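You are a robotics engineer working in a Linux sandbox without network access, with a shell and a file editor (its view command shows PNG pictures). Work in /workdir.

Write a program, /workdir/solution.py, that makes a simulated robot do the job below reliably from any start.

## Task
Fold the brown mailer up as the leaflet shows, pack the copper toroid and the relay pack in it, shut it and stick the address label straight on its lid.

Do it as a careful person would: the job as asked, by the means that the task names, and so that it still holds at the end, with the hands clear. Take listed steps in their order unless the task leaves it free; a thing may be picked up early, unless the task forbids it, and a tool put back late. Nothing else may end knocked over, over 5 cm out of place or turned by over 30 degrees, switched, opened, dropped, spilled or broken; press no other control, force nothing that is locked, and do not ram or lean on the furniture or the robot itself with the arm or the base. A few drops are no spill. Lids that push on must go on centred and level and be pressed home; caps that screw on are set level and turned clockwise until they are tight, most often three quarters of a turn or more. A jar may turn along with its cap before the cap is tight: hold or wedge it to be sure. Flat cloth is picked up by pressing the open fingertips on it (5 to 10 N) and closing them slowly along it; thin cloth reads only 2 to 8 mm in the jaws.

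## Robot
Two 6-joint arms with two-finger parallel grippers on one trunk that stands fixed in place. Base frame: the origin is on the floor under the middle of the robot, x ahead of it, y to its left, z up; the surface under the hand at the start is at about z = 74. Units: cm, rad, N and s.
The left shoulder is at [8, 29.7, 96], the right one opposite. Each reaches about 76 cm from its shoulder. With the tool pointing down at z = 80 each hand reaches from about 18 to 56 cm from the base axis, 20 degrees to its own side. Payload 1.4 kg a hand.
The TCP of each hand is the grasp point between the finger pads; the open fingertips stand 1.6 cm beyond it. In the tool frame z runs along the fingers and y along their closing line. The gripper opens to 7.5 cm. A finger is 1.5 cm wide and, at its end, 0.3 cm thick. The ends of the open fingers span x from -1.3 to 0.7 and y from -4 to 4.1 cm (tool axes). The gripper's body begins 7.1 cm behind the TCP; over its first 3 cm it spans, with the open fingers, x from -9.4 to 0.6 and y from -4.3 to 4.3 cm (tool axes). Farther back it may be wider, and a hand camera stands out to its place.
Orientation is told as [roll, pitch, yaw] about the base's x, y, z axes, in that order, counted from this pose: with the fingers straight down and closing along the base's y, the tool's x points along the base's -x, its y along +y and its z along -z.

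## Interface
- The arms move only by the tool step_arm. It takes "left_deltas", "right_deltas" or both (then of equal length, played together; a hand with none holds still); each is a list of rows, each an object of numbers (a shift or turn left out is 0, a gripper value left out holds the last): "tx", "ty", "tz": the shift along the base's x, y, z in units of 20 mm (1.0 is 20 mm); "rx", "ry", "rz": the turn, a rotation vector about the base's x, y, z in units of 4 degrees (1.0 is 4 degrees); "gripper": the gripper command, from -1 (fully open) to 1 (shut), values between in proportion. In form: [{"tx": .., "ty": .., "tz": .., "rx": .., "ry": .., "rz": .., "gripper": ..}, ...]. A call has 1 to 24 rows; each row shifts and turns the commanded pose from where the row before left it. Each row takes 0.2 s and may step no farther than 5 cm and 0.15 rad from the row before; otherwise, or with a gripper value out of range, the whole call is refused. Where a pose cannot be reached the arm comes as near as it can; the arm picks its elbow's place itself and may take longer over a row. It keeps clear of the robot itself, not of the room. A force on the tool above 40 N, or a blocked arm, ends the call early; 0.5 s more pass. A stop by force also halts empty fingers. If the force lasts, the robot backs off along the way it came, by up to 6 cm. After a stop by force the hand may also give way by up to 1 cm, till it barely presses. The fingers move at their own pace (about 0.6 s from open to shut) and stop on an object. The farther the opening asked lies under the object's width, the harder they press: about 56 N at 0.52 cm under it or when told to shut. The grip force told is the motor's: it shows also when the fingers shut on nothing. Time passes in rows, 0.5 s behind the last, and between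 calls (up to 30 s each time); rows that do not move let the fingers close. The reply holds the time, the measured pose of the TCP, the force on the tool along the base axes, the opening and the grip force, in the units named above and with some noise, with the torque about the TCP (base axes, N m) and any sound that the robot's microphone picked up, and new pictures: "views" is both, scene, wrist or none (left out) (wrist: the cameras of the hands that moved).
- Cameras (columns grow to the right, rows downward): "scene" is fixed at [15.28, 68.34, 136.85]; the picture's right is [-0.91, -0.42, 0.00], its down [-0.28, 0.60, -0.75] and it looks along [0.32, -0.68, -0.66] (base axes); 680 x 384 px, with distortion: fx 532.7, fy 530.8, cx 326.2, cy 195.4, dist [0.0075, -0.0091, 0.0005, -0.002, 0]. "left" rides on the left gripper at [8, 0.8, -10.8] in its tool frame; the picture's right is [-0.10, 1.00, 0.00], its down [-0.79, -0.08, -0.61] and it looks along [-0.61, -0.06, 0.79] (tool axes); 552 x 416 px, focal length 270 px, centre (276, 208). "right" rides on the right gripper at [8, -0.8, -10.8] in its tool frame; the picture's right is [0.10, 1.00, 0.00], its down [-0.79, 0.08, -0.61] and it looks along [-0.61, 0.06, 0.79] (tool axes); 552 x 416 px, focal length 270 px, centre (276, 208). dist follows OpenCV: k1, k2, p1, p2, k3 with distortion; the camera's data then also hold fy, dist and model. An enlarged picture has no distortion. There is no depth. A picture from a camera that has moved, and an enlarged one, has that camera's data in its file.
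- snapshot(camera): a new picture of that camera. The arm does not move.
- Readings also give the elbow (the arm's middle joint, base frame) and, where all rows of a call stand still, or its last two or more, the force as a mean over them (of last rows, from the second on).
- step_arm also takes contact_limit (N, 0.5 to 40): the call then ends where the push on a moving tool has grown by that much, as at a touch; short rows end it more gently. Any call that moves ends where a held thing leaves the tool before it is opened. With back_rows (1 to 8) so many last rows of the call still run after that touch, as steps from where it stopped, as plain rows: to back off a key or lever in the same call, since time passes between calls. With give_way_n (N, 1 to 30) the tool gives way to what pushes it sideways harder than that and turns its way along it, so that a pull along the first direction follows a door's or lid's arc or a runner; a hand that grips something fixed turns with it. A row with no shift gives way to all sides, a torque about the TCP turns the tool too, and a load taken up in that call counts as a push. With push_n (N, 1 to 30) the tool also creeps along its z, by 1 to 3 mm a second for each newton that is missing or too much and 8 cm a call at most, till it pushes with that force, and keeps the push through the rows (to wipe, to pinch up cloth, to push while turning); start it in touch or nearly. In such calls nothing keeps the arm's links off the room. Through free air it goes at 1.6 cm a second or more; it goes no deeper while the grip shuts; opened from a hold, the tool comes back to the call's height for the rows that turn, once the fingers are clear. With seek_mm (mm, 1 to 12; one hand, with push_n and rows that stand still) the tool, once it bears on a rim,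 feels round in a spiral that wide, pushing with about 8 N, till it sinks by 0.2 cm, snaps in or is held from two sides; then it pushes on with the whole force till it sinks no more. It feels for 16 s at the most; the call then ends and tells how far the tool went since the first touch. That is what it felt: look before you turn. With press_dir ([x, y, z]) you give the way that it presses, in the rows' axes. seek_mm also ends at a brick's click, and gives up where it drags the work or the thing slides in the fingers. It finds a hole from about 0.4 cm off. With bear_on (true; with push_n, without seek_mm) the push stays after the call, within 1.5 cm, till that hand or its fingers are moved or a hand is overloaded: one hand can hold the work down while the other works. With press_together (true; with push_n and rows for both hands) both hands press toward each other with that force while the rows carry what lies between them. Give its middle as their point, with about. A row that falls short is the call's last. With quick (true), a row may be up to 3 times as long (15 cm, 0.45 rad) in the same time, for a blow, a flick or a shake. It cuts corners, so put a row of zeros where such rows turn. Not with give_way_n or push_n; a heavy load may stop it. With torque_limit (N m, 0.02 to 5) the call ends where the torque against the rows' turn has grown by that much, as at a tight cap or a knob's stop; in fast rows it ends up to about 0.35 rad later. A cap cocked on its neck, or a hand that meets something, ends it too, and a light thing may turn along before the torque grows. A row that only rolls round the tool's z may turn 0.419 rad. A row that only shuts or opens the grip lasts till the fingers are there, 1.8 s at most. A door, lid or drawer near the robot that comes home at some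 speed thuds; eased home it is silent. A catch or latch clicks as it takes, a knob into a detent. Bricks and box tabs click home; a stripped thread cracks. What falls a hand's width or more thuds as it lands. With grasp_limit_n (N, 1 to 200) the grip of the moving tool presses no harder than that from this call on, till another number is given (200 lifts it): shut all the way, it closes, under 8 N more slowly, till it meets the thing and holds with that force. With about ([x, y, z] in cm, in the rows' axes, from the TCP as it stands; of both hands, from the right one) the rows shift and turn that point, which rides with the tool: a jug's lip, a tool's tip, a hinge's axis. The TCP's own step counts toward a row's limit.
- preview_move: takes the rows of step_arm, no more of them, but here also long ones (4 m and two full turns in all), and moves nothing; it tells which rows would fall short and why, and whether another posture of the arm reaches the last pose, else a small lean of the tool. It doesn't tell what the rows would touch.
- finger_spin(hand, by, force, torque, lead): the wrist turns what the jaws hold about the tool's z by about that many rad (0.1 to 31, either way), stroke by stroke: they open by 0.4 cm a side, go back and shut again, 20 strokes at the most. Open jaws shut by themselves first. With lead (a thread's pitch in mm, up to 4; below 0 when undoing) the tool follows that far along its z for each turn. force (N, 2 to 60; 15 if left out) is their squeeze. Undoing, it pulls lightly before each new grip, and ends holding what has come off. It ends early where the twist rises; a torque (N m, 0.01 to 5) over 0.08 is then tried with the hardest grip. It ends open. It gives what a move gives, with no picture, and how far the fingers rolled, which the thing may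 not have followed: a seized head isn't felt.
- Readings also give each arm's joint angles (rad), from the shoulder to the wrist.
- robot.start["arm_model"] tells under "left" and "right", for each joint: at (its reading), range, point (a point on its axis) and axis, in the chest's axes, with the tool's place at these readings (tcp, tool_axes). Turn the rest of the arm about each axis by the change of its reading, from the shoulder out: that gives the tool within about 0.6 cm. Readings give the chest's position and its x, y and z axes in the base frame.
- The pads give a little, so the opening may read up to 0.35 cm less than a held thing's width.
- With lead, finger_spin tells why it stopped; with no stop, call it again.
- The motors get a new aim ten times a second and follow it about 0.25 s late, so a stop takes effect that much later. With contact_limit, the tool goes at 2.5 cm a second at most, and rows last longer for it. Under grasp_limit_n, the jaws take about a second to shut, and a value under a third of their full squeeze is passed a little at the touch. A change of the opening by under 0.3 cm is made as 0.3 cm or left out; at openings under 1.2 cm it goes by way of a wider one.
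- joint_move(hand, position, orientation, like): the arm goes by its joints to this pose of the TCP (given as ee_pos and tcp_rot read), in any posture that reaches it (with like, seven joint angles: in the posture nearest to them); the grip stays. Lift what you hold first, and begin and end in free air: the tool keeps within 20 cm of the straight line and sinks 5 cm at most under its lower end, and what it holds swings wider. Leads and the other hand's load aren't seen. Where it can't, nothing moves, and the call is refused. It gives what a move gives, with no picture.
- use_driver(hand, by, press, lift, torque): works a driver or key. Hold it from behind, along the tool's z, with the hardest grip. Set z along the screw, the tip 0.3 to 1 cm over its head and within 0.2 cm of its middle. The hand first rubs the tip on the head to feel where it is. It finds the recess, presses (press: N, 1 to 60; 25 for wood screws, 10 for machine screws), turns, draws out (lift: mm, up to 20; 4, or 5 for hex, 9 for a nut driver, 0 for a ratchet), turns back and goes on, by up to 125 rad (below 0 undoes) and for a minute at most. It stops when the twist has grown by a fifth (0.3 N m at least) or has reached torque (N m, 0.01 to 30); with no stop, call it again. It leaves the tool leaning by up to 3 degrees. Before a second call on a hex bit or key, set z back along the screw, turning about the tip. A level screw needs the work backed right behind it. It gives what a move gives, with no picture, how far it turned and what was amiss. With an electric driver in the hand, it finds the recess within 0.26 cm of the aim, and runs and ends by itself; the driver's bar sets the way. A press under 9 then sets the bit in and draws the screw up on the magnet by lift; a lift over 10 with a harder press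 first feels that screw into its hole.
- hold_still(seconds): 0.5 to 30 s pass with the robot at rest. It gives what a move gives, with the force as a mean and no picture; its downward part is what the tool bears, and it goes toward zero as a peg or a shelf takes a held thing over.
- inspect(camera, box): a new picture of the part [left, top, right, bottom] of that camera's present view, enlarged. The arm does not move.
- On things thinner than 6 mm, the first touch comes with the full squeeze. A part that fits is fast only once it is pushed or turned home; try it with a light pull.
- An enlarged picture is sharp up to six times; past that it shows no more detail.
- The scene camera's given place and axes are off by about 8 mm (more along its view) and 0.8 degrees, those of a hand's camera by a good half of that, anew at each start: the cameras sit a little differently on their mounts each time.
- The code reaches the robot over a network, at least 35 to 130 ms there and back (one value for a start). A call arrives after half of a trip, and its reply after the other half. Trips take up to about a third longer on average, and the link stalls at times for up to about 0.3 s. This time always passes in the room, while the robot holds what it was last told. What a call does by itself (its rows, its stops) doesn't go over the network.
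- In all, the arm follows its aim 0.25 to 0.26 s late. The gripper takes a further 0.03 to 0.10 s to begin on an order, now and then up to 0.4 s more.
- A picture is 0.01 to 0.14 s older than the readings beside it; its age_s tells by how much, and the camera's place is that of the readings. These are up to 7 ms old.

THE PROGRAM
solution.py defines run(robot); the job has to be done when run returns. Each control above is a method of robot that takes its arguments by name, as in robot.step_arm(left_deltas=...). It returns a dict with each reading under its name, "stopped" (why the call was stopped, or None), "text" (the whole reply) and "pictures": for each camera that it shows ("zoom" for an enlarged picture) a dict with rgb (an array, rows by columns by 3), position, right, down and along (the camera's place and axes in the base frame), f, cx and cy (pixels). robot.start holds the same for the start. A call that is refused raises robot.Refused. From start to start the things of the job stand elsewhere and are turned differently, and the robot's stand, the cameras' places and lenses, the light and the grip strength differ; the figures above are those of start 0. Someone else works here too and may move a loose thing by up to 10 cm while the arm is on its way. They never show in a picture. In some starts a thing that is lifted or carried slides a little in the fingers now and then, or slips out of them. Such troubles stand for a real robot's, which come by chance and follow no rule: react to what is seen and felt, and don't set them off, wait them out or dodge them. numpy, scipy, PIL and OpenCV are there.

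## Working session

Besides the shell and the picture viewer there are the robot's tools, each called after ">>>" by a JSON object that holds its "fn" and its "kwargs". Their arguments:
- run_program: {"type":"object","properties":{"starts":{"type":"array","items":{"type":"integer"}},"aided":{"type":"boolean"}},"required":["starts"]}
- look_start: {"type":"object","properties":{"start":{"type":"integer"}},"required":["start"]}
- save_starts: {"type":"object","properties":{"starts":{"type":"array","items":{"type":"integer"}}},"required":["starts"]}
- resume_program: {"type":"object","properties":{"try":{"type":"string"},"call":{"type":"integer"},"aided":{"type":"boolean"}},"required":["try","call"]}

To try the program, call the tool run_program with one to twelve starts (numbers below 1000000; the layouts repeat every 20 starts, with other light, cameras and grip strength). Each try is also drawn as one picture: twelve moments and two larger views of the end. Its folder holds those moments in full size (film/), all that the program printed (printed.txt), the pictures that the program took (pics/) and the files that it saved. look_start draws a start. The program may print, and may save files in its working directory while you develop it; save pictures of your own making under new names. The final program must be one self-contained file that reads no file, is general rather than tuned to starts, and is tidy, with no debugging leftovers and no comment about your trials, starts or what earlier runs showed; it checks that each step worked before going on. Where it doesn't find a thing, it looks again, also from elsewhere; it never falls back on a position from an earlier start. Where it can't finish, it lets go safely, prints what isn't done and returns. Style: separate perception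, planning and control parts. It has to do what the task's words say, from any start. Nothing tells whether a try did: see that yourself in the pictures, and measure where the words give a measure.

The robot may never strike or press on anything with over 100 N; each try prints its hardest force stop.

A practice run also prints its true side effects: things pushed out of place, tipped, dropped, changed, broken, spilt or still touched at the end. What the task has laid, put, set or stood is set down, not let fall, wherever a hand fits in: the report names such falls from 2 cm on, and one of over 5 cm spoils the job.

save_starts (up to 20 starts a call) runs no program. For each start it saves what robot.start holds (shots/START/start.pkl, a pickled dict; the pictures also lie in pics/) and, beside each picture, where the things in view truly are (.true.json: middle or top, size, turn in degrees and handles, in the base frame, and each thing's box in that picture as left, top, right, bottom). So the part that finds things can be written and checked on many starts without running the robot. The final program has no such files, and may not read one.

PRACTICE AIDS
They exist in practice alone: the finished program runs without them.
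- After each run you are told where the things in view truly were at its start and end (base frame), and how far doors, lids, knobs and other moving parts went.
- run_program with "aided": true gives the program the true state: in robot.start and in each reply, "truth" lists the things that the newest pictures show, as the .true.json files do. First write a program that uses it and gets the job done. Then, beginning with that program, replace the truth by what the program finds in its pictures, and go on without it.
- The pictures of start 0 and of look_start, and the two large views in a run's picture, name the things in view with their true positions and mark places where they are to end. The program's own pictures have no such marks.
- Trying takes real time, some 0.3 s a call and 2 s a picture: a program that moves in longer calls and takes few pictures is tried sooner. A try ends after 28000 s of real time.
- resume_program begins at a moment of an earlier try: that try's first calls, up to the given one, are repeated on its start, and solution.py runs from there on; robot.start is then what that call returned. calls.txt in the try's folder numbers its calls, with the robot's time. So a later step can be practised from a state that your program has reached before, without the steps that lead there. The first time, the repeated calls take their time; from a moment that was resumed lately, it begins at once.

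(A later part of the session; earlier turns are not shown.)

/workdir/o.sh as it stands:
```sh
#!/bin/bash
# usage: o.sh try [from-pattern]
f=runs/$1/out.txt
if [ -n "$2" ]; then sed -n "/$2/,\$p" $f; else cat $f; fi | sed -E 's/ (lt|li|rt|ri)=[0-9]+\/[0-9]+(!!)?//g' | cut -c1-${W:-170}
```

```bash
cd /workdir && python3 su.py 139
```

```text
== 160 t355 real716 cpu199 | calibr@27 | cleari@53 | cleari@69 | front@73 <<there is no room for the hands>> | front@80 <<there is no room for the hands>> | front@87 <<there is no room for the hands>> | front@94 <<there is no room for the hands>> | front@101 <<there is no room for the hands>> | front@108 <<there is no room for the hands>> | front@115 <<there is no room for the hands>> | front@122 <<there is no room for the hands>> | front@129 <<there is no room for the hands>> | front@136 <<there is no room for the hands>> | front@143 <<there is no room for the hands>> | front@150 <<there is no room for the hands>> | front@157 <<there is no room for the hands>> | front@164 <<there is no room for the hands>> | front@171 <<there is no room for the hands>> | front@178 <<there is no room for the hands>> | front@185 <<there is no room for the hands>> | front@192 <<there is no room for the hands>> | front@199 <<there is no room for the hands>> | front@206 <<there is no room for the hands>> | front@213 <<there is no room for the hands>> | front@220 <<there is no room for the hands>> | front@227 <<there is no room for the hands>> | front@234 <<there is no room for the hands>> | front@241 <<there is no room for the hands>> | front@248 <<front: it did not work out in several tries>>
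== 161 t1576 real2439 cpu574 | calibr@20 | cleari@46 | cleari@66 | front@70 mv mv 12 | front@125 21 | front@144 78 | back@157 mv | back@213 | rbe@236 85 | lbe@257 90 | lfe@277 88 | rfe@297 86 | back@315 | rroll@333 | rroll@364 | relay@397 | conten@419 | copper@425 | conten@451 | rg@457 88 | lg@482 90 | tuck@505 58 | lid@528 <[567] stopped in row 2 (left hand): the arm was blocked (hand on something > <<a hand was stopped>> 13 | lid@577 91 | label@619 <<there is no room for the hands>> | label@628 <<there is no room for the hands>> | label@637 <<there is no room for the hands>> | label@646 <<there is no room for the hands>> | label@655 <<there is no room for the hands>> | label@664 <<label: it did not work out in several tries>>
== 162 t1572 real2056 cpu219 | calibr@18 | cleari@40 | cleari@55 | front@59 mv mv mv <<the fingers did not catch the edge>> | front@123 <<the fingers did not catch the edge>> | front@140 12 | front@160 22 | front@177 78 | back@190 mv | back@244 | rbe@265 88 | lbe@290 88 | lfe@310 87 | rfe@327 88 | back@346 | rroll@364 | rroll@395 mv | relay@439 | conten@461 | copper@467 | conten@490 | rg@496 mv 88 | lg@532 91 | tuck@559 57/63 | lid@584 91 | label@623 mv | smooth@676 | None@699 <<The mailer is folded, packed, shut and labelled.>>
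== 163 t1431 real1852 cpu158 | calibr@16 | cleari@42 | cleari@66 | front@70 mv 14 | front@102 79 | back@115 | back@160 mv | rbe@197 92 | lbe@222 84 | lfe@248 88 | rfe@266 88 | back@284 | rroll@303 | rroll@336 | relay@369 <<the relay pack did not stay where it was seen>> | conten@431 | relay@437 | conten@464 | copper@470 | conten@496 | rg@502 85 | lg@527 90 | tuck@551 59/109 | lid@576 91 | label@620 | smooth@655 | None@678 <<The mailer is folded, packed, shut and labelled.>>
== 164 t1654 real2361 cpu344 | calibr@21 | cleari@49 | front@53 mv 14 | front@85 23 | front@105 77 | back@118 mv <<a move fell short>> | back@147 <<a move fell short>> | back@163 mv mv | back@230 <<the mailer is not where it was>> | back@246 <<the mailer is not where it was>> | back@262 mv <<the mailer is not where it was>> | back@289 <<the mailer is not where it was>> | back@306 67 | back@353 mv | rbe@387 mv -3 97 | lbe@425 91 | lfe@452 88 | rfe@472 88 | back@493 | rroll@512 | rroll@547 mv <<a move fell short>> | rroll@598 mv <<the right wall's tab did not click>> | rroll@661 <<the right wall's tab did not click>> | rroll@710 <<the right wall's tab did not click>> | rroll@759 <<rolling: it did not work out in several tries>>
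== 165 t1498 real2189 cpu386 | calibr@26 | cleari@48 | cleari@72 | front@76 <<the fingers did not catch the edge>> | front@95 14 | front@112 23 | front@133 79 | back@146 mv | back@201 mv | rbe@233 85 | lbe@255 86 | lfe@276 89 | rfe@295 90 | back@314 | rroll@330 | rroll@363 | relay@395 | conten@419 | copper@425 | conten@450 | rg@456 88 | lg@478 89 | tuck@501 59 | lid@524 35 | lid@565 52 | lid@599 <<there is no room for the hands>> 52 | lid@606 <<there is no room for the hands>> 52 | lid@613 <<there is no room for the hands>> 52 | lid@620 <<lid: it did not work out in several tries>>
== 166 t835 real973 cpu123 | calibr@20 | cleari@42 | cleari@64 | cleari@83 | front@87 12 | front@105 22 | front@124 61 | front@137 mv 61 76 | back@164 <<the mailer is not where it was>> 6/0 | back@198 mv <<the holding hand missed the front>> 6/0 | front@212 mv <<the holding hand missed the front>> 60/66 | front@227 mv <<the holding hand missed the front>> 60/66 | front@242 mv <<the holding hand missed the front>> 60/66 | front@257 mv <<the holding hand missed the front>> 60 | front@272 mv <<the holding hand missed the front>> 60 | front@287 61/67 | back@299 <<the mailer is not where it was>> 12/-2 | back@338 mv <<the holding hand missed the front>> 12/-1 | back@352 mv <<the holding hand missed the front>> 12/-1 | back@366 mv <<the holding hand missed the front>> 12/-1 | back@380 mv <<the holding hand missed the front>> 12/0 | back@394 mv <<the holding hand missed the front>> 12/-1 | back@408 mv <<the holding hand missed the front>> 12/0 | back@422 <<back: it did not work out in several tries>>
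== 168 t884 real1232 cpu147 | calibr@22 | cleari@50 <<no room to move the relay pack>> | cleari@59 | front@63 14 | front@82 23 | front@99 79 | back@112 mv | back@166 mv | rbe@203 mv 96 | lbe@239 97 | lfe@265 mv 88 | rfe@294 88 | back@313 | rroll@331 | rroll@363 | relay@396 <<there is no room for the hands>> | relay@403 <<there is no room for the hands>> | relay@410 <<there is no room for the hands>> | relay@417 <<there is no room for the hands>> | relay@424 <<there is no room for the hands>> | relay@431 <<relay pack: it did not work out in several tries>>
== 169 t1888 real2421 cpu274 | calibr@28 | cleari@56 | cleari@75 | cleari@100 | front@104 mv | front@135 24 | front@155 77 | back@168 mv | back@226 mv | rbe@260 89 | lbe@281 89 | lfe@305 89 | rfe@325 87 | back@343 | rroll@363 | rroll@395 <<the left wall's tab did not click>> | rroll@429 | relay@460 | conten@484 | copper@490 | conten@517 | rg@523 mv 87 | lg@560 90 | tuck@584 59/64 | lid@609 mv 91 | label@663 <<the label did not come off its backing>> | label@696 <<the label did not come off its backing>> | label@731 <<the label did not come off its backing>> | label@765 <<the label did not come off its backing>> | label@799 <<the label did not come off its backing>> | label@833 <<label: it did not work out in several tries>>
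== 170 t993 real1323 cpu132 | calibr@16 | cleari@42 <<no room to move the relay pack>> | cleari@53 <<the fingers missed the copper toroid>> | cleari@70 | cleari@104 | front@108 mv 4 | front@140 17 | front@160 80 | back@173 mv | back@231 | back@274 | rbe@295 87 | lbe@321 86 | lfe@341 88 | rfe@360 88 | back@379 | rroll@400 | rroll@432 | relay@466 <<there is no room for the hands>> | relay@473 <<there is no room for the hands>> | relay@480 <<there is no room for the hands>> | relay@487 <<there is no room for the hands>> | relay@494 <<there is no room for the hands>> | relay@501 <<relay pack: it did not work out in several tries>>
== 172 t1511 real2036 cpu203 | calibr@19 | cleari@45 | cleari@69 | cleari@89 | front@93 mv 14 | front@127 24 | front@143 80 | back@156 | back@195 mv | rbe@230 90 | lbe@252 89 | lfe@274 88 | rfe@293 88 | back@311 | rroll@328 | rroll@359 | relay@388 | conten@413 | copper@419 | conten@443 | rg@449 88 | lg@472 90 | tuck@498 58 | lid@520 mv 88 | label@571 mv | smooth@621 | None@644 <<The mailer is folded, packed, shut and labelled.>>
== 179 t2059 real3068 cpu788 | calibr@18 | cleari@46 | cleari@71 | cleari@95 | front@99 mv | front@132 | front@151 | front@170 14 | front@189 24 | front@209 67 | front@222 79 | back@234 mv | back@291 <<the mailer is not where it was>> | back@309 <<the mailer is not where it was>> | back@328 <<the mailer is not where it was>> | back@347 | back@390 mv | back@423 mv | rbe@457 91 | lbe@482 89 | lfe@507 87 | rfe@528 88 | back@547 | rroll@566 | rroll@599 mv | relay@645 | conten@669 | copper@675 | conten@704 | rg@710 mv 87 | lg@747 89 | tuck@770 58 | lid@795 mv <<out of the left arm's reach>> 22 | lg@837 <<there is no room for the hands>> 89 | lid@844 mv 22 <<there is no room for the hands>> 22 | lid@863 mv 22 <<there is no room for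 the hands>> 22 | lid@882 <<The mailer is folded, packed, shut and labelled.>>
```

```bash
cd /workdir && W=200 ./o.sh 139_start160 | head -30; echo; W=220 ./o.sh 139_start161 "TASK lid" | head -60
```

```text
  survey[27] box [  30.6    9.8 -116.6] err [-0.2  0.2  0.4] 
   edge 16.5 side -58.5 label [ 40. -22. -56.] [('relay pack', array([ 48.3,  26.9, 113.5])), ('copper toroid', array([30.1, 29.6,  0. ]))]
TASK calibration call 27 t 34 real 42 cpu 7
  look[29] box [  30.6    9.9 -116.7] err [-0.2  0.3  0.3] 
  look[31] box [  30.6    9.9 -116.7] err [-0.2  0.3  0.3] 
  look[33] box [  30.5    9.9 -116.6] err [-0.3  0.3  0.4] 
  look[35] box [  30.5    9.9 -116.7] err [-0.3  0.3  0.3] 
  look[37] box [  30.6    9.9 -116.7] err [-0.2  0.3  0.3] 
  look[39] box [  30.6    9.9 -116.6] err [-0.2  0.3  0.4] 
  look[41] box [  30.3    9.6 -117. ] err [-0.5  0.   0. ] 
  look[43] box [  30.3    9.6 -117. ] err [-0.5  0.   0. ] 
  look[45] box [  30.3    9.6 -117. ] err [-0.5  0.   0. ] 
  look[47] box [  30.3    9.6 -117. ] err [-0.5  0.   0. ] 
  look[49] box [  30.3    9.6 -117. ] err [-0.5  0.   0. ] 
  obs[53] box [  30.3    9.6 -117.2] err [-0.5  0.  -0.2] 
TASK clearing call 53 t 79 real 99 cpu 13
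  item relay pack True [ 48.1  26.4 111.4] [48.2, 26.7, 74.8] -68.0
     taken[59] l tip [-23.1   8.    0.2] w 4.15 f [-3.4, 1.2, 3.4]  
     set down[63] l tip [-29.8 -10.    0.2] w 4.15 f [-0.1, -0.9, 4.6]  
  obs[69] box [  30.3    9.6 -117.3] err [-0.5  0.  -0.3] 
TASK clearing call 69 t 134 real 283 cpu 62
  obs[73] box [  30.3    9.6 -117.3] err [-0.5  0.  -0.3] 
TASK front call 73 t 155 real 316 cpu 82
front: there is no room for the hands
     trouble:  ['fold_front', 'stroke', 'prepare']
  obs[80] box [  30.3    9.6 -117.3] err [-0.5  0.  -0.3] 
TASK front call 80 t 162 real 326 cpu 86
front: there is no room for the hands
     trouble:  ['fold_front', 'stroke', 'prepare']
  obs[87] box [  30.3    9.6 -117.3] err [-0.5  0.  -0.3] 

TASK lid call 528 t 1192 real 1596 cpu 130
  look[532] box [ 38.5   0.6 -93.4] err [-0.3  0.  -0.4] tuck=58/63
     held[533] r tip [ 1.9 -5.3  3.5] w 0.00 f [-4.1, -0.8, 3.8]  
  look[536] box [ 38.5   0.4 -93.4] err [-0.3 -0.2 -0.4] tuck=58/62
     wedged[537] l tip [-0.5  1.4 12. ] w 4.52 f [5.7, -1.2, 1.2]  
     kept[540] l tip [-0.6  0.4 11.4] w 4.49 f [7.5, -3.1, 1.3] lag [ 0.   0.2 -0. ] more [ 0.2  0.9 -0.1] 
     kept[544] l tip [-0.8  0.1 10.6] w 4.41 f [8.5, -0.9, -0.6] lag [ 0.3 -0.1  0.1] more [ 1.6 -0.2  0.5] 
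   [545] stopped in row 2 (left hand): the held thing left the tool; the commanded pose is now the measured one
     kept[549] l tip [-0.2 -0.5 10.1] w 4.25 f [2.8, -1.5, 5.3] lag [-0.4 -0.1 -0. ] more [ 0.1 -1.   0.1] 
     kept[553] l tip [-0.4 -0.8  9.6] w 4.29 f [4.1, 0.9, 6.6] lag [-0.2 -0.3 -0.3] more [-0.8 -2.7 -1.4] 
     leaned[553] l tip [-0.4 -0.8  9.6] w 4.29 f [4.1, 0.9, 6.6]  
   [554] stopped in row 7 (left hand): the held thing left the tool; the commanded pose is now the measured one
   [556] stopped in row 8 (left hand): the held thing left the tool; the commanded pose is now the measured one
     kept[557] l tip [-0.5 -0.9  8.6] w 3.71 f [5.6, -2.0, 0.3] lag [-0.  -0.2  0. ] more [-0.  -0.3  0. ] 
     kept[561] l tip [-0.5 -1.3  8.2] w 3.74 f [4.5, 0.1, 6.4] lag [ 0.  -0.2 -0.1] more [-0.  -1.5 -0.7] 
     kept[565] l tip [-0.6 -1.6  7.7] w 3.74 f [2.4, 3.1, 9.0] lag [ 0.1 -0.1 -0.2] more [ 0.1 -2.6 -2.3] 
   [567] stopped in row 2 (left hand): the arm was blocked (hand on something outside); the commanded pose is now the m
lid: a hand was stopped
     trouble: tuck=81 rg=88 front=90 lid=13 lg=90 back=91 ['shut', 'shut', 'keep_to', 'play', 'play', 'play_rows', '<lambda>', '_', 'send']
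  obs[577] box [ 35.9   0.6 -93.8] err [-0.3  0.   0.2] lid=13/12 tuck=81/81 lg=90/97!! rg=88/95!!
TASK lid call 577 t 1268 real 1687 cpu 137
  look[581] box [ 35.9   0.6 -93.8] err [-0.3  0.   0.2] lg=90/96!! rg=88/94!!
     held[582] r tip [ 1.7 -5.1  3.6] w 0.00 f [-4.8, -1.7, 4.1]  
  look[585] box [ 36.    0.8 -94.1] err [-0.2  0.2 -0.1] lg=90/96!! rg=88/94!!
     wedged[586] l tip [-0.6  0.8 11.1] w 4.49 f [9.5, -1.6, 1.6]  
     kept[590] l tip [-0.5 -0.  11. ] w 4.49 f [-1.5, -0.2, 0.6] lag [-0.1  0.2  0.2] more [-0.1  2.3  2.4] 
     kept[592] l tip [-0.5 -0.2 10.7] w 4.41 f [7.2, -1.3, 1.0] lag [-0.  -0.2 -0.1] more [-0.1  1.7  2.1] 
     kept[596] l tip [-0.5 -0.9 10. ] w 4.37 f [1.2, 2.9, 6.8] lag [-0. -0. -0.] more [-0.3  0.5  1.2] 
     kept[599] l tip [-0.5 -1.5  9.1] w 4.29 f [4.0, -2.2, -0.5] lag [-0.1  0.1  0.2] more [-0.4  1.   2. ] 
     leaned[599] l tip [-0.5 -1.5  9.1] w 4.29 f [4.0, -2.2, -0.5]  
     kept[604] l tip [-0.5 -1.6  8.3] w 3.74 f [-1.5, -0.6, -2.1] lag [-0.1  0.1  0.2] more [-0.1  1.6  1.9] 
     kept[607] l tip [-0.5 -1.7  7.9] w 3.74 f [0.8, 0.7, 5.4] lag [-0.1 -0.1  0. ] more [-0.5  0.4  1.1] 
     kept[608] l tip [-0.5 -1.9  7.4] w 3.74 f [0.7, 1.0, 7.1] lag [-0.1 -0.1 -0.1] more [-0.5  0.2  1.1] 
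     kept[609] l tip [-0.5 -2.2  6.9] w 3.74 f [-0.4, 1.0, 7.2] lag [-0.1 -0.1 -0.1] more [-0.6  0.   0.9] 
     led[609] l tip [-0.5 -2.2  6.9] w 3.74 f [-0.4, 1.0, 7.2]  
     pressed[611] l tip [-1.1 -4.2  5.6] w 6.40 f [1.2, 1.2, 19.0]  lid=91 front=89 tuck=88 lg=90 back=91 rg=88
  obs[619] box [ 35.9   0.8 -92.9] err [-0.2  0.   0.1] lid=91/94 lg=90/90 rg=88/89
TASK label call 619 t 1368 real 1813 cpu 142
  label right [ 36.56 -48.36  81.6  -88.24] [36.9, -48.6, 81.6] -89.0 0
label: there is no room for the hands
     trouble: lg=90 lid=91 tuck=88 front=89 back=91 ['stick_label', 'prepare']
  obs[628] box [ 35.8   0.8 -92.8] err [-0.3  0.   0.2] lid=91/94 lg=90/90 rg=88/90
TASK label call 628 t 1410 real 2000 cpu 244
  label right [ 36.6  -48.4   81.6  -88.24] [36.9, -48.6, 81.6] -89.0 0
label: there is no room for the hands
     trouble: lg=90 lid=91 tuck=88 front=89 back=91 ['stick_label', 'prepare']
  obs[637] box [ 35.9   0.8 -92.8] err [-0.2  0.   0.2] lid=91/94 lg=90/90 rg=88/90
TASK label call 637 t 1452 real 2131 cpu 343
  label right [ 36.53 -48.4   81.6  -88.48] [36.9, -48.6, 81.6] -89.0 0
label: there is no room for the hands
     trouble: lg=90 lid=91 tuck=88 front=89 back=91 ['stick_label', 'prepare']
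  obs[646] box [ 35.8   0.8 -92.8] err [-0.3  0.   0.2] lid=91/94 lg=90/90 rg=88/90
TASK label call 646 t 1493 real 2255 cpu 444
  label right [ 36.58 -48.35  81.6  -88.24] [36.9, -48.6, 81.6] -89.0 0
label: there is no room for the hands
     trouble: lg=90 lid=91 tuck=88 front=89 back=91 ['stick_label', 'prepare']
  obs[655] box [ 35.8   0.8 -92.8] err [-0.3  0.   0.2] lid=91/94 lg=90/90 rg=88/90
TASK label call 655 t 1535 real 2363 cpu 522
  label right [ 36.53 -48.38  81.6  -88.24] [36.9, -48.6, 81.6] -89.0 0
label: there is no room for the hands
```

```bash
cd /workdir && cat src/50_folding.py
```

```text
# ---------------------------------------------------------------- control: working on the card


class Bench:
    """Both hands at work on the mailer."""

    def __init__(self, rig, watcher):
        self.rig, self.belief, self.room, self.arms = rig, rig.belief, rig.room, rig.arms
        self.watcher, self.holding = watcher, {}

    def play(self, frame, options=None, **paths):
        self.rig.play({hand: [step.within(frame) for step in path] for hand, path in paths.items()}, **options or {})

    def slide(self, plan):
        """Slides the mailer along a path under the fingertips, or between them."""
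        off = lambda hand, k, distance: pose(plan.normals[hand][k] * distance) @ plan.tools[hand][k]
        step = lambda hand, k, share=1.0, way=np.zeros(3), more=0.0: Step(plan.tools[hand][k], force=share * plan.force(hand, k, way) + more)
        tips = lambda: np.array([apply(self.arms[hand].tool, FINGERTIP) for hand in HANDS]) * [1, 1, 0]
        self.rig.travel(dict.fromkeys(HANDS, 0), **{hand: off(hand, 0, 3) for hand in HANDS})
        self.rig.settle(*HANDS, within=0.25, tries=2)
        self.watcher.look(*HANDS)
        self.rig.play({hand: [Step(off(hand, 0, distance)) for distance in (2, 1.1, 0.5, 0.15)]
                       + [step(hand, 0, share) for share in (0.3, 0.65, 1, 1)] for hand in HANDS})
        held, more = apply(inv(self.belief.box), tips()), np.zeros((2, 3))
        self.rig.play({hand: [step(hand, k + 1, way=way) for k, way in enumerate(np.diff(tools[:, :3, 3], axis=0))]
                       for hand, tools in plan.tools.items()})
        for _ in range(3):
            lags = apply(plan.path[-1], held) - tips()
            self.note("slid", "left", lags=lags[:, :2].ravel(), right=self.rig.reply["right_wrist_force"])
            if np.linalg.norm(lags, axis=1).max() < 0.6:
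                break
            more = more * (np.sum(more * lags, 1, keepdims=True) > 0) + np.clip(lags, -0.8, 0.8)
            self.rig.play({hand: [step(hand, -1, way=lag, more=extra)] * 2 for hand, lag, extra in zip(HANDS, lags, more)})
        (u, v, _), (x, y, _) = held[1] - held[0], np.diff(tips(), axis=0)[0]
        turn = math.atan2(y, x) - math.atan2(v, u)
        self.belief.put(level(*(tips().mean(0) - rot(Z * turn) @ held.mean(0))[:2], turn), 0.8, 4)
        self.rig.play({hand: [step(hand, -1, share) for share in (0.55, 0)] + [Step(off(hand, -1, distance)) for distance in (0.5, 1.5, 3)]
                       for hand in HANDS})

    def carry(self, plan):
        """Slides the mailer along a path by its front wall."""
        hand, grip = plan.hand, plan.grip
        self.take_hold(hand, grip, **{OTHER[hand]: rest_pose(OTHER[hand])})
        self.rig.play({hand: [Step(frame @ grip.tool) for frame in plan.path[1:]]})
        self.rig.settle(hand, within=0.2, tries=2)
        self.belief.put(plan.path[-1], 0.6, 3)
        self.holding[hand] = (plan.path[-1], grip)
        self.release(hand)

    def tip(self, hand, frame, own=(0, 0, TIP)):
        """Where a point of the tool is, in the mailer's frame."""
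        return apply(inv(frame) @ self.arms[hand].tool, own)

    def stand_on(self, hand, frame, start, at, press):
        """Touches down gently; returns the press to ask for so that the force read comes to the wanted one."""
        gentle = press - 7
        self.play(frame, **{hand: touch_down(start, gentle, at)})
        return float(np.clip(press + gentle - self.rig.reply[hand + "_wrist_force"][2], gentle, press + 2))

    def pinch(self, plan, attempt):
        """Shuts the fingers of one hand on a panel's edge, from try to try a little differently, and raises it."""
        hand, name, other = plan.hand, plan.edge.name, OTHER[plan.hand]
        self.rig.travel({hand: OPEN}, **{hand: self.belief.box @ raised(plan.start(), 3.5), other: rest_pose(other)})
        self.watcher.look(hand)
        frame, angle = self.belief.box, self.belief.angles[name] * (self.belief.angles[name] > rad(4))
        start, at = plan.start(angle, attempt), plan.standing if angle else plan.middle
        self.rig.go(speed=1, **{hand: frame @ raised(start, 0.7 + plan.edge.length * math.sin(angle))})
        self.rig.settle(hand, within=0.1)
        if angle:
            self.rig.go(speed=0.5, **{hand: frame @ raised(start, 0.7)})
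        press = self.stand_on(hand, frame, start, at, plan.TRIES[attempt % len(plan.TRIES)][2])
        self.play(frame, plan.SQUEEZE, **{hand: [Step(start, 6.0, -Z * press, at)] * 5})
        path = plan.rolling(start, plan.FIRST_ROLL * np.arange(1, 5) / 4, press + 2)
        self.play(frame, plan.SQUEEZE, **{hand: path})
        self.note("catch", hand, attempt=attempt, press=press, squeeze=self.rig.reply[hand + "_finger_force"])
        if self.arms[hand].opening < plan.WIDTH + 0.4 or self.rig.reply[hand + "_finger_force"] < 4:
            self.open_pinch(hand, frame, path[-1])
            raise Trouble("the fingers did not catch the edge")
        path = plan.rolling(start, np.r_[plan.FIRST_ROLL, np.linspace(plan.FIRST_ROLL, plan.roll, 9)], press + 2)
        self.play(frame, plan.SQUEEZE, **{hand: path})
        self.rig.robot.hold_still(seconds=10)
        self.note("rolled", hand)
        self.open_pinch(hand, frame, path[-1])
        self.belief.expect(name, deg(angle) + 11, 8)

    def open_pinch(self, hand, frame, last):
        self.play(frame, **{hand: [Step(last.target, width, last.force * share, last.at)
                                   for width, share in ((last.width, 0.6), (OPEN, 0.5), (OPEN, 0.4), (OPEN, 0))]})
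        self.play(frame, dict(grasp_limit_n=200), **{hand: [Step(raised(last.target, z)) for z in (0.5, 1.5, 3)]})
        self.belief.nudged(0.5, 2)

    def fold_over(self, plan, end=143, dwell=8):
        """Pushes a raised panel over to an angle, so that its crease takes a set."""
        hand, holder, edge, frame = plan.hand, OTHER[plan.hand], plan.edge, self.belief.box
        start = self.belief.angles[edge.name]
        depth = min(plan.DEPTH, edge.length * math.sin(start) - 0.3)
        self.rig.travel(dict.fromkeys(HANDS, 0), **{hand: frame @ plan.tool(start, -1.5, 1.0), holder: frame @ plan.hold.approach})
        path = [Step(plan.tool(start, depth * k, beyond)) for k, beyond in ((0, 0.9), (1, 0.9), (1, 0.7), (1, 0.4), (1, 0.1))]
        path += [Step(plan.tool(start, depth), force=-edge.out * push) for push in (1.5, 3)]
        self.play(frame, **{hand: path, holder: plan.hold.taking()})
        self.holding[holder] = (frame, plan.hold)
        angles = np.r_[np.arange(deg(start) + 5, 55, 5), np.arange(max(60, deg(start) + 5), end, 9), end]
        extra = 0.0
        for part in np.split(angles, np.searchsorted(angles, [65, 100, 130])):
            path = [Step(plan.tool(rad(a), np.interp(a, [45, 85], [depth, plan.DEPTH])),
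                         force=edge.direction(rad(a + 90)) * edge.moment / (edge.length - plan.DEPTH)
                         - edge.out * (np.interp(a, [30, 70], [3, 0]) + extra * math.sin(rad(a))) - Z * np.interp(a, [140, 175], [0, 5]))
                    for a in part]
            if path:
                self.play(frame, **{hand: path})
                lag = self.tip(hand, frame, plan.corner) - apply(path[-1].target, plan.corner)
                extra += 1.5 * (lag @ edge.out) * (part[-1] > 80)
                self.note("at", hand, angle=part[-1], lag=lag)
        self.rig.robot.hold_still(seconds=dwell)
        path = [Step(plan.tool(rad(a), plan.DEPTH)) for a in np.arange(end - 14, 75, -14)]
        self.play(frame, **{hand: path + [Step(pose(edge.out * 0.5 * k + Z * 0.9 * k) @ path[-1].target) for k in (1, 2, 3)]})
        self.belief.nudged(0.2, 1)
        self.belief.expect(edge.name, 0.56 * end, 7)

    def take_hold(self, holder, hold, widths=None, **goals):
        """Brings the holding hand to its hold, unless it is there already; the other hand goes to its goal."""
        widths = dict(widths or {})
        there = holder in self.holding and gap(self.holding[holder][1].tool, hold.tool)[0] < 0.1
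        self.release(*goals, *[] if there else [holder])
        if not there:
            widths[holder], goals[holder] = hold.width, self.belief.box @ hold.approach
        if goals:
            self.rig.travel(widths, **goals)
        if not there:
            self.rig.settle(holder, within=0.15, tries=2)
            self.watcher.look(holder)
            self.take_down(holder, hold)
        if OTHER[holder] in widths:
            self.rig.settle(OTHER[holder], within=0.25, tries=2)
            self.watcher.look(OTHER[holder])

    def take_down(self, holder, hold):
        """Takes the holding hand from its approach to its hold."""
        self.holding[holder] = (self.belief.box, hold)
        self.play(self.belief.box, **{holder: hold.taking()})
        self.belief.nudged(0.2, 1.5)
        self.note("held", holder)
        if isinstance(hold, Grip) and self.arms[holder].opening < 0.1:
            raise Trouble(f"the holding hand missed the {hold.touched[0]}")
        if isinstance(hold, FrontGrip):
            self.belief.expect("front", 89, 2)

    def release(self, *hands):
        """Takes these hands off the mailer, if they hold it."""
        held = {hand: self.holding.pop(hand) for hand in hands if hand in self.holding}
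        for part in (lambda hold: hold.loosening(), lambda hold: hold.leaving()):
            paths = {hand: [step.within(frame) for step in part(hold)] for hand, (frame, hold) in held.items() if part(hold)}
            if paths:
                self.rig.play(paths)
        for _, hold in held.values():
            if isinstance(hold, FrontGrip) and not self.watcher.locked:
                self.belief.expect("front", deg(hold.wall), 4)

    def reach_in(self, plan):
        first = plan.stages[0]
        self.play(self.belief.box, **{plan.hand: [Step(plan.drawn_back(first, share)) for share in (0.75, 0.5, 0.3, 0.15, 0, 0)]})

    def push(self, plan, dwell=0):
        first = plan.stages[0]
        self.take_hold(OTHER[plan.hand], plan.hold, {plan.hand: first.width}, **{plan.hand: self.belief.box @ plan.drawn_back(first)})
        self.reach_in(plan)
        self.sweep(plan)
        self.come_back(plan, plan.stages[-1], dwell)

    def swing(self, plan, dwell):
        """Creases a panel by gripping it and turning it about its hinge."""
        hand, (first, gripped) = plan.hand, plan.stages[:2]
        self.take_hold(OTHER[hand], plan.hold, {hand: first.width}, **{hand: self.belief.box @ plan.drawn_back(first)})
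        self.reach_in(plan)
        self.play(self.belief.box, **{hand: [plan.step(gripped)] * 4})
        self.note("gripped", hand)
        if self.arms[hand].opening < 0.1:
            raise Trouble(f"the fingers missed the {plan.panel}")
        try:
            self.sweep(plan, 1, feedback=plan.panel in WINGS)
        except Trouble:
            self.come_back(plan, plan.nearest_stage(inv(self.belief.box) @ self.arms[hand].tool))
            raise
        self.come_back(plan, plan.stages[-1], dwell)
        self.release(OTHER[hand])
        self.belief.nudged(0.5, 2)

    def roll(self, plan):
        """Raises a side wall, rolls its strip over the ears and presses the tab home."""
        side, holder, s = plan.hand, OTHER[plan.hand], SIDES[plan.hand]
        axes = plan.stages[0].axes
        under = lambda out, height=0.0: placed(axes, vec(s * (19.2 + out), -2.6, 0.9 + height), tip_corner(axes, -Z))
        self.take_hold(holder, plan.hold, {side: 0}, **{side: self.belief.box @ under(3.5, 2)})
        frame, grip = self.belief.box, self.holding[holder][1]
        own = lambda steps: [step.within(inv(frame) @ self.holding[holder][0]) for step in steps]
        self.play(frame, **{holder: own(grip.rocking((1.5, 3.5, 5.5, 7.5, 9, 9))),
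                            side: [Step(under(3.5, height)) for height in (1.5, 1, 0.6, 0.3, 0.1, 0)]})
        self.rig.settle(*HANDS, within=0.15, tries=2)
        self.play(frame, **{side: [Step(under(out)) for out in (2.6, 1.7, 0.8, 0)]})
        self.note("under", side)
        self.play(frame, **{holder: own(grip.rocking((7.5, 5.5, 3.5, 1.5, 0)) + [Step(grip.tool, force=grip.force)]),
                            side: [plan.step(stage) for stage in plan.between(*plan.stages[:2], 0.7)]})
        self.sweep(plan, 1, feedback=False)
        self.note("curled", side)
        self.belief.nudged(0.4, 1.5)
        self.seat_tab(side, frame, plan.stages[-1].axes)
        for part in ("outer", "top", "inner", "front ear", "back ear"):
            self.belief.expect(f"{side} {part}", 89.5, 1)
            self.watcher.locked.add(f"{side} {part}")
        self.belief.expect("front", 88, 3)

    def seat_tab(self, side, frame, axes):
        """Squeezes a rolled wall and strokes it downward until its tab clicks."""
        astride, clicks = lambda z: placed(axes, vec(SIDES[side] * 8.4, 0, z), (0, 0, TIP)), self.rig.clicks
        self.play(frame, **{side: [Step(astride(1.6), 1.7)] * 2 + [Step(astride(1.9), 0)] * 4})
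        for squeeze in (6, 7.5, 10, 12):
            self.play(frame, dict(grasp_limit_n=squeeze), **{side: [Step(astride(1.9), 0)] * 6})
            self.note("light", side)
            if self.arms[side].opening < 0.6:
                break
            self.play(frame, **{side: [Step(astride(z), 0, -Z * squeeze * k) for z, k in ((1.6, 0.3), (1.3, 0.6), (1, 0.9), (0.7, 1.2), (0.7, 1.2))]})
            self.note("stroked", side)
            self.play(frame, dict(grasp_limit_n=200), **{side: [Step(astride(1.2), 0)] + [Step(astride(1.2), 1.6)] * 3})
            if self.rig.clicks > clicks:
                break
            self.play(frame, **{side: [Step(astride(1.9), 1.6)] * 2 + [Step(astride(1.9), 0)] * 4})
        self.play(frame, dict(grasp_limit_n=200), **{side: [Step(astride(1.4) @ pose(-Z * back), 3) for back in (0, 0, 1, 3, 5, 7)]})
        if self.rig.clicks == clicks:
            raise Trouble(f"the {side} wall's tab did not click")

    def shut(self, plan):
        """Leads the creased tuck in behind the front wall and presses the lid down."""
        hand, holder = plan.hand, OTHER[plan.hand]
        self.take_hold(holder, plan.hold, {hand: plan.WIDE}, **{hand: self.belief.box @ plan.approach})
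        frame = self.belief.box
        try:
            self.play(frame, **{hand: plan.bending})
            self.note("wedged", hand)
            self.keep_to(hand, frame, plan.leaning)
            self.note("leaned", hand)
            self.release(holder)
            self.keep_to(hand, frame, plan.leading)
            self.note("led", hand)
            self.play(frame, **{hand: plan.pressing})
            self.note("pressed", hand)
            if self.tip(hand, frame, plan.pressing[-1].at)[2] > HEIGHT + 1.1:
                raise Trouble("the lid did not go down")
            self.rig.robot.hold_still(seconds=30)
            for name in ("lid", "tuck", *WINGS):
                self.belief.expect(name, 90, 3)
        finally:
            self.belief.nudged(0.5, 2)
            last = self.arms[hand].goal
            self.rig.play({hand: [Step(last, force=-Z * press) for press in (4, 0)] + [Step(raised(last, z), OPEN) for z in (0.5, 1.5, 3)]})
            self.rig.rise(hand, TABLE_Z + 19)

    def press_lid(self, hand, hold):
        """Holds the lid down until its crease has taken a set."""
        self.rig.travel({hand: 0}, **{hand: self.belief.box @ raised(hold.tool, 4.5), OTHER[hand]: rest_pose(OTHER[hand])})
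        self.play(self.belief.box, **{hand: [Step(raised(hold.tool, z), force=-Z * 3) for z in (3.5, 2.7, 2, 1.5)] + hold.taking()})
        self.rig.robot.hold_still(seconds=30)
        self.note("pressed", hand)
        self.play(self.belief.box, **{hand: hold.leaving()})
        self.belief.expect("lid", 87, 4)

    def keep_to(self, hand, frame, path):
        """Plays a path bit by bit, pushing the harder the farther the fingers trail it."""
        more, way = np.zeros(3), unit(apply(path[-1].target, path[-1].at) - apply(path[0].target, path[0].at))
        for first in range(0, len(path), 2):
            part = path[first:first + 2]
            for _ in range(4):
                self.play(frame, **{hand: [Step(step.target, step.width, step.force + more, step.at) for step in part]})
                part = part[-1:]
                lag = apply(part[0].target, part[0].at) - self.tip(hand, frame, part[0].at)
                more = more + Push.GAIN * lag
                if np.linalg.norm(lag) < 0.25:
                    break
            self.note("kept", hand, lag=lag, more=more)
            if lag @ way > 0.9:
                raise Trouble("something is in the hand's way")

    def tilt_base(self, plan):
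        """Creases the flat back wall so far that a finger gets under the tuck, and lifts it over; one hand always holds the base."""
        hand, holder = plan.hand, OTHER[plan.hand]
        self.take_hold(hand, plan.grip, {holder: 0}, **{holder: self.belief.box @ plan.hold.approach})
        frame, grip = self.holding[hand]
        self.take_down(holder, plan.hold)
        self.play(frame, **{hand: grip.lifting(np.linspace(0, plan.tilt, 14)[1:])})
        self.rig.robot.hold_still(seconds=8)
        self.note("tilted", hand)
        self.play(frame, **{hand: grip.lifting(np.linspace(plan.tilt, 24, 7)[1:])})
        self.release(holder)
        self.play(frame, **{hand: grip.lifting(np.linspace(24, 0, 7)[1:])})
        self.play(frame, **{hand: [Step(grip.tool, force=grip.force)] * 2})
        self.belief.expect("back", 22, 6)
        self.belief.nudged(0.4, 2)
        self.take_hold(holder, plan.push.hold)
        self.note("handed", holder)
        self.push(plan.push)

    def act(self, plan, stages, more=np.zeros(3), then=()):
        """Takes the working hand through these stages of a push, and the holding hand along if it has to tilt the mailer."""
        paths = {plan.hand: [step.within(self.belief.box) for step in [plan.step(stage, more) for stage in stages] + list(then)]}
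        if "tilt" in stages[0].angles:
            frame, grip = self.holding[OTHER[plan.hand]]
            paths[OTHER[plan.hand]] = [step.within(frame) for step in grip.lifting([stage.angles["tilt"] for stage in stages])]
        self.rig.play(paths)

    def sweep(self, plan, first=0, feedback=True):
        """Carries out a push from one of its stages on; the holding hand stays down."""
        hand, frame = plan.hand, self.belief.box
        more = np.zeros(3)
        for a, b in zip(plan.stages[first:], plan.stages[first + 1:]):
            stages = plan.between(a, b)
            for _ in range(1 + plan.CORRECTIONS):
                self.act(plan, stages, more)
                lag = apply(plan.step(b).target, plan.tip(b)) - self.tip(hand, frame, plan.tip(b))
                more, stages = more + plan.GAIN * feedback * lag, [b]
                more *= min(1.0, 5 / (np.linalg.norm(more) + 1e-9))
                if (abs(lag @ plan.normal(b)) < 0.45 and np.linalg.norm(lag) < 0.8) or not feedback:
                    break
            self.note("at", hand, angles=np.array(list(b.angles.values())), lag=lag, more=more)
            if feedback and np.linalg.norm(lag) > 2:
                raise Trouble(f"the finger slipped on the {plan.panel}")

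    def come_back(self, plan, stage, dwell=0):
        """Lets the crease take its set, and follows the panel back from a stage."""
        hand, frame = plan.hand, self.belief.box
        if dwell:
            self.rig.robot.hold_still(seconds=dwell)
        self.note("pushed", hand)
        stages = [stage] + plan.returns
        self.act(plan, [stage for a, b in zip(stages, stages[1:]) for stage in plan.between(a, b, 2.0)])
        self.play(frame, **{hand: [Step(plan.drawn_back(stages[-1], share)) for share in (0, 0.2, 0.5, 1)]})
        self.belief.nudged(0.2, 1)
        for name, angle in stages[-1].angles.items():
            if name in HINGES and abs(rad(angle) - self.belief.angles[name]) > rad(3):
                self.belief.expect(name, angle, 8)

    def back_off(self):
        """After trouble: lets go of whatever the hands hold or press on, and draws them back."""
        card = cKDTree(apply(self.belief.box, mailer_points(self.belief.angles)))
        for hand in sorted(HANDS, key=lambda hand: hand in self.holding):
            arm = self.arms[hand]
            try:
                if hand in self.holding:
                    self.release(hand)
                elif card.query(apply(arm.tool, FINGERTIP))[0] < 3 or apply(arm.tool, FINGERTIP)[2] < TABLE_Z + 3:
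                    width = min(max(arm.opening + 1.5, 2.5), OPEN)
                    self.rig.play({hand: [Step(arm.tool @ pose(-Z * back), width) for back in (0, 0.3, 1, 2.5, 4, 5.5)]}, grasp_limit_n=200)
                self.rig.grip(hand, arm.width)
            except Trouble:
                self.rig.reset_command(hand)
        self.belief.nudged(0.8, 4)

    def note(self, *_, **__):
        pass
```

```bash
cd /workdir && cat an33.py | head -40; cat src/30_reach.py src/32_routes.py
```

```text
exec(open('an25.py').read())
np.set_printoptions(precision=2,suppress=True,linewidth=200)
F=lambda f:None if f is None else np.r_[f[:2,3],deg(yaw_of(f))].round(1)
def state(tr,n):
    st=pickle.load(open('runs/%s/cp%03d.pkl'%(tr,n),'rb')); B=Belief(); B.mean,B.cov=st['mean'],st['cov']
    R=Room({h:Kinematics(st['start'],h) for h in HANDS},B); tb=Table.__new__(Table); tb.__dict__.update(st['table']); tb.__dict__.setdefault('side',min(-58,st['label'][1,3]-24)); R.things['table']=tb; R.things['feeder']=feeder_block(st['label'])
    places={i:st['places'][i.name] for i in ITEMS if i.name in st['places']}
    for i,f in places.items(): R.things[i.name]=i.block(f)
    return st,R,B,places
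if 0:
  for tr,n in (('119_start25',51),('119_start34',50),('119_start37',42)):
    st,R,B,places=state(tr,n)
    for h in HANDS:
        a=st['arms'][h]; print(tr,h,'mount',a['mount'][:3,3]-a['nominal_mount'][:3,3],B.mean[B.part[h]][:22])
# ---------------------------------------------------------------- planning: what the arms can reach

WRIST = vec(-4.4, 0, -16.62)  # where the last two joints' axes meet, in the tool frame


def _between(a, b, count):
    return [np.asarray(a) + (np.asarray(b) - np.asarray(a)) * share for share in np.linspace(0, 1, count)]


def finger_section(back):
    """A finger's extent along the tool's x, and its thickness, so far behind its tip."""
    return -0.55 - 0.87 * back, 0.6, np.interp(back, [0, 2.6, 7], [0.28, 0.65, 2.1])


def _finger_balls():
    balls = []
    for back in (0.3, 1.1, 2.1, 3.3, 4.7, 6.2, 7.7):
        low, high, thickness = finger_section(back)
        radius = max(thickness / 2, 0.3)
        balls += [(x, thickness / 2, TIP - back, radius)
                  for x in np.linspace(low + radius, high - radius, 2 + int((high - low) / 2.2))]
    balls.append((-8.6, 1.1, -6.3, 1.15))
    return np.vstack([np.array(balls) * [1, side, 1, 1] for side in (-1, 1)])


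# Balls that cover a hand with shut fingers (x, y, z in the tool frame, and radius); the fingers' come first, their racks' last.
FINGER_BALLS = len(_finger_balls())
HAND_BALLS = np.vstack(
    [_finger_balls()] + [(x, y, -8.2, 1.0) for x in (-8.6, -5.9, -3.2, -0.4) for y in (-3.5, -1.2, 1.2, 3.5)]
    + [(-4.4, 0, -12.5, 3.3), (*WRIST, 4.0)] + _between((1.5, 0, -11.7, 0.9), (8.7, 0, -11.7, 1.7), 4)
    + [(-8.4, -4.8, -8.2, 0.7), (-0.6, 4.8, -8.2, 0.7)])
JAW_SIDES = np.r_[np.sign(HAND_BALLS[:FINGER_BALLS, 1]), np.zeros(len(HAND_BALLS) - FINGER_BALLS - 2), 1, -1]


class Postures:
    """Closed-form joint angles of one arm for an array of tool poses, and balls that cover the arm."""

    UPPER, FORE, FORE_SKEW, LINK = 26.4, 25.22, rad(13.76), 7.39

    def __init__(self, kinematics, tools, widths=0.0):
        side = -SIDES[kinematics.hand]
        column, shoulder_z = kinematics.points[0], kinematics.points[1, 2]
        axes, origin = tools[..., :3, :3], tools[..., :3, 3]
        wrist = origin + axes @ WRIST
        away = (wrist - column) * [1, 1, 0]
        distance = np.linalg.norm(away, axis=-1)
        out = away / distance[..., None]
        across = np.cross(Z, out)
        dot = lambda a, b: np.sum(a * b, -1)
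        in_plane = lambda angle: out * np.sin(angle)[..., None] + Z * np.cos(angle)[..., None]
        along = axes[..., 2]
        dip = (np.arctan2(dot(along, out), along[..., 2]) + rad(80)) % rad(360) - rad(80)
        link, knuckle = in_plane(dip), in_plane(dip + rad(90))
        r, z = distance - self.LINK * np.sin(dip) - 2.0, wrist[..., 2] - self.LINK * np.cos(dip) - shoulder_z
        bend = np.arccos(np.clip((r ** 2 + z ** 2 - self.UPPER ** 2 - self.FORE ** 2) / (2 * self.UPPER * self.FORE), -1, 1))
        lift = np.arctan2(r, z) - np.arctan2(self.FORE * np.sin(bend), self.UPPER + self.FORE * np.cos(bend))
        elbow = bend + self.FORE_SKEW
        spin = np.arctan2(-side * dot(axes[..., 0], np.cross(along, knuckle)), dot(axes[..., 0], knuckle))
        self.q = np.stack([-side * np.arctan2(out[..., 1], out[..., 0]), lift, elbow, dip - lift - elbow,
                           np.arccos(np.clip(-side * dot(along, across), -1, 1)), spin], -1)
        low, high = kinematics.limits.T
        self.margin = np.minimum(np.minimum(self.q - low, high - self.q).min(-1), bend - rad(33))

        fourth, fore = wrist - self.LINK * link, in_plane(lift + bend)
        arm = (_between(fourth - 24 * fore, fourth - 5 * fore, 6) + [fourth - 1.1 * across, fourth + 1.1 * across]
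               + _between(fourth + 2 * link - 5.2 * knuckle, wrist - 6.2 * knuckle, 3))
        own = HAND_BALLS[:, :3] + (np.asarray(widths)[..., None] / 2 * JAW_SIDES)[..., None] * Y
        hand = origin[..., None, :] + own @ np.swapaxes(axes, -1, -2)
        self.centres = np.concatenate([hand, np.stack(arm, -2)], -2)
        self.radii = np.r_[HAND_BALLS[:, 3], [3.0] * 6, [4.3] * 2, [3.7] * 3]


def clearance(a, b, radii):
    """Least distance between two sets of balls; leading axes broadcast."""
    apart = np.linalg.norm(a[..., :, None, :] - b[..., None, :, :], axis=-1)
    return (apart - radii[:, None] - radii[None, :]).min((-1, -2))


TIP_CORNERS = np.array([(x, y, TIP) for x in (-0.55, 0.6) for y in (-0.28, 0.28)])
ARM_GAP = 1.5


def tip_corner(axes, direction):
    """The corner of the shut fingertips that lies farthest along a direction."""
    return TIP_CORNERS[np.argmax(TIP_CORNERS @ axes.T @ direction)]


class Block:
    """An obstacle: a box with a pose and half sizes."""

    def __init__(self, place, half):
        self.place, self.half = place, np.asarray(half, float)

    def distance(self, points):
        beyond = np.abs(apply(inv(self.place), points)) - self.half
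        return np.linalg.norm(np.maximum(beyond, 0), axis=-1) + np.minimum(beyond.max(-1), 0)


class Room:
    """What the arms have to keep clear of."""

    BEAM = Block(pose((0, 0, 81)), (16.6, 43, 5.3))

    def __init__(self, kinematics, belief):
        self.kinematics, self.belief, self.things = kinematics, belief, {}
        self.caution = 0.0  # more distance to keep from the robot itself, after it has refused a move

    def without(self, *names):
        room = copy.copy(self)
        room.things = {name: thing for name, thing in self.things.items() if name not in names}
        return room

    def postures(self, hand, tools, widths=0.0):
        return Postures(self.kinematics[hand], np.asarray(tools), widths)

    def commanded(self, hand, steps):
        """The postures that the motors are sent to for these steps: off by the arm's errors, and farther in a push."""
        arm, tools = self.kinematics[hand], []
        for step, q in zip(steps, self.postures(hand, [step.target for step in steps]).q):
            tool = step.target if step.force is None else arm.chain(q + arm.lead(q, step.force, step.at))[0]
            tools.append(twisted(tool, -self.belief.arm_error(hand, error_basis(arm, q, 0))))
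        return self.postures(hand, tools, [step.width or 0 for step in steps])

    def body_leeway(self, hand, postures):
        """For each posture, how far (cm) it stays from the robot's body and from the joints' limits."""
        centres, radii, own = postures.centres, postures.radii, slice(len(HAND_BALLS))
        column = np.linalg.norm((centres[..., own, :] - self.kinematics[hand].points[0])[..., :2], axis=-1)
        return np.minimum.reduce([(self.BEAM.distance(centres) - radii).min(-1), (column - radii[own] - 8).min(-1),
                                  deg(postures.margin) / 5])

    def leeway(self, hand, postures, card=None):
        """The same, with the table, the things on it and these points of card counted in."""
        centres, radii, body = postures.centres, postures.radii, slice(FINGER_BALLS, None)
        gaps = [self.body_leeway(hand, postures), (centres[..., body, 2] - radii[body] - TABLE_Z).min(-1)]
        gaps += [(block.distance(centres) - radii).min(-1) for block in self.things.values()]
        if card is not None and len(card):
            gaps.append((cKDTree(card).query(centres, distance_upper_bound=9)[0] - radii).min(-1))
        return np.minimum.reduce(gaps)

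    def allows(self, hand, stroke, card, margin=0.4):
        """Whether a hand can go through these steps."""
        postures = self.postures(hand, [step.target for step in stroke], [step.width or 0 for step in stroke])
        return (self.leeway(hand, postures, card).min() > margin
                and self.body_leeway(hand, self.commanded(hand, stroke)).min() > 0.6 + self.caution)
def rest_pose(hand, height=94.0):
    """A place for a hand that has nothing to do."""
    side = -SIDES[hand]
    return pose((36, 30 * side, height), aimed(Z - 0.2 * X, -X + 0.3 * side * Y))


def sweep(room, route, stride, turn):
    """Tool poses of both hands on the way through a list of joint angles, in steps of a given size."""
    stages = []
    for start, end in zip(route, route[1:]):
        poses = lambda share: {hand: room.kinematics[hand].chain(start[hand] + share * (end[hand] - start[hand]))[0] for hand in HANDS}
        coarse = [poses(share) for share in np.linspace(0, 1, 5)]
        steps = np.array([gap(a[hand], b[hand]) for a, b in zip(coarse, coarse[1:]) for hand in HANDS]) / [stride, turn]
        count = max(1, math.ceil(4 * steps.max()))
        stages += [poses((i + 1) / count) for i in range(count)]
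    return stages


def lifted(room, hand, tool, height):
    """Joint angles with the fingertips at least so high, as nearly over the given pose as the arm can."""
    rise = max(0.0, height - apply(tool, [0, 0, TIP])[2])
    inward = unit((room.kinematics[hand].points[0] - tool[:3, 3]) * [1, 1, 0])
    tilts = [turn_about(tool[:3, 3], np.cross(Z, inward) * rad(tilt)) @ tool for tilt in (0, 10, 20, 30, 40)]
    postures = room.postures(hand, [raised(option, rise) for option in tilts])
    return postures.q[np.argmax(postures.margin > rad(4))]


def plan_route(room, now, targets, widths, card):
    """Poses for both hands, row by row, from the present ones to the targets, clear of everything and slower where
    room is scant, and the row from which on the fingers may move; `widths` are their openings at the start and at the end."""
    goals = {**now, **targets}
    joints = lambda tools: {hand: room.postures(hand, tools[hand]).q for hand in HANDS}
    rests = joints({hand: rest_pose(hand) for hand in HANDS})
    top = max([card[:, 2].max()] + [TABLE_Z + 2]) + 2.5

    def candidates(now, goals):
        start, end = joints(now), joints(goals)
        yield [start, end]
        for height in (top, top + 4, top + 9):
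            up, over = ({hand: lifted(room, hand, tools[hand], height) if hand in targets else start[hand]
                         for hand in HANDS} for tools in (now, goals))
            yield [start, up, end]
            yield [start, over, end]
            yield [start, up, over, end]
            for hand in targets if len(targets) == 2 else ():
                yield [start, up, {**up, hand: over[hand]}, over, end]
            yield [start, up, {**up, **{hand: rests[hand] for hand in targets}}, over, end]

    def routes():
        """The plain ways first, then those on which a hand leaves or arrives along its fingers."""
        yield from candidates(now, goals)
        for back in (7, 13):
            for hand in targets:
                away, before = ({**tools, hand: tools[hand] @ pose(-back * Z)} for tools in (now, goals))
                yield from (route + [joints(goals)] for route in candidates(now, before))
                yield from ([joints(now)] + route for route in candidates(away, goals))

    def leeways(tools):
        shares = np.linspace(0, 1, len(tools))
        postures = {hand: room.postures(hand, [stage[hand] for stage in tools], np.interp(shares, [0.3, 0.6], widths[hand])) for hand in HANDS}
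        apart = clearance(postures["left"].centres, postures["right"].centres, postures["left"].radii)
        return np.array([room.leeway(hand, postures[hand], card) for hand in targets] + [apart - 0.5])

    def shortfall(route):
        lacks = np.maximum(needed[:, None] - leeways(sweep(room, route, 2.0, 0.15)), 0)
        return lacks.max() + 0.03 * lacks.sum()

    def bent(route, lack):
        """The route with its corners shifted at random, for as long as that gives more room."""
        random = np.random.default_rng(0)
        route = route[:1] + [{hand: a[hand] + (b[hand] - a[hand]) * share for hand in HANDS} for a, b in zip(route, route[1:]) for share in (0.5, 1)]
        for _ in range(500):
            trial, hand, first = list(route), random.choice(list(targets)), random.integers(1, len(route) - 1)
            shift = random.normal(0, rad(random.choice([3, 8])), 6)
            for i in range(first, min(first + random.integers(1, 4), len(route) - 1)):
                trial[i] = {**route[i], hand: route[i][hand] + shift}
            lack, route = min((lack, route), (shortfall(trial), trial), key=lambda pair: pair[0])
            if lack < 0.05:
                break
        return lack, route

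    needed, best = np.minimum(leeways([now, goals]).min(1) - 0.15, 1.5), (np.inf, None)
    for route in routes():
        best = min(best, (shortfall(route), route), key=lambda pair: pair[0])
        if best[0] == 0:
            break
    lack, route = best if best[0] < 0.15 else bent(best[1], best[0])
    if lack > 0.8:
        raise Trouble("no clear way for the hands")
    stages = sweep(room, route, 1.2, 0.037)
    paces, rows = 1 + np.digitize(minimum_filter1d(leeways(stages).min(0), 5), [2, 3.5]), [-1]
    while rows[-1] < len(stages) - 1:
        rows.append(min(rows[-1] + paces[rows[-1] + 1], len(stages) - 1))
    return [stages[row] for row in rows[1:]], np.searchsorted(rows[1:], len(stages) // 3)


def standing_card(frame, states, without=()):
    """Points of the panels that stand clear of the table, for each of these sets of hinge angles."""
    points = np.vstack([mailer_points(angles, [name for name in PANEL_NAMES if name not in without]) for angles in states])
    return apply(frame, points[points[:, 2] > 0.6])


def choose_hold(room, hand, frame, holds, stroke, states):
    """The first of these holds that leaves room for the other hand's stroke and for the panels it moves, or None."""
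    tools, touched = np.array([hold.tool for hold in holds]), holds[0].touched
    tilt = max(state.get("tilt", 0) for state in states) * isinstance(holds[0], FrontGrip)
    states = [{**state, "tilt": 0.0} for state in states] if tilt else states
    postures = room.postures(hand, frame @ np.stack([tools, [hold.approach for hold in holds]], 1), holds[0].width)
    fit = room.leeway(hand, postures, standing_card(frame, [states[0], states[-1]], touched)).min(1) > 0.6
    fit &= room.leeway(hand, room.postures(hand, frame @ tools), standing_card(frame, states, touched)) > 0.6
    fit &= room.leeway(hand, room.postures(hand, frame @ tilted(tilt) @ tools)) > 0.6
    worker = room.commanded(OTHER[hand], [step.within(frame) for step in stroke])
    for index in np.flatnonzero(fit):
        if clearance(postures.centres[index, :, None], worker.centres, worker.radii).min() > ARM_GAP:
            pushing = room.commanded(hand, [Step(holds[index].tool, force=holds[index].force).within(frame)])
            if min(room.body_leeway(hand, pushing).min() - 0.4, clearance(pushing.centres, worker.centres, worker.radii).min() - ARM_GAP) > room.caution:
                return holds[index]
    return None
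```

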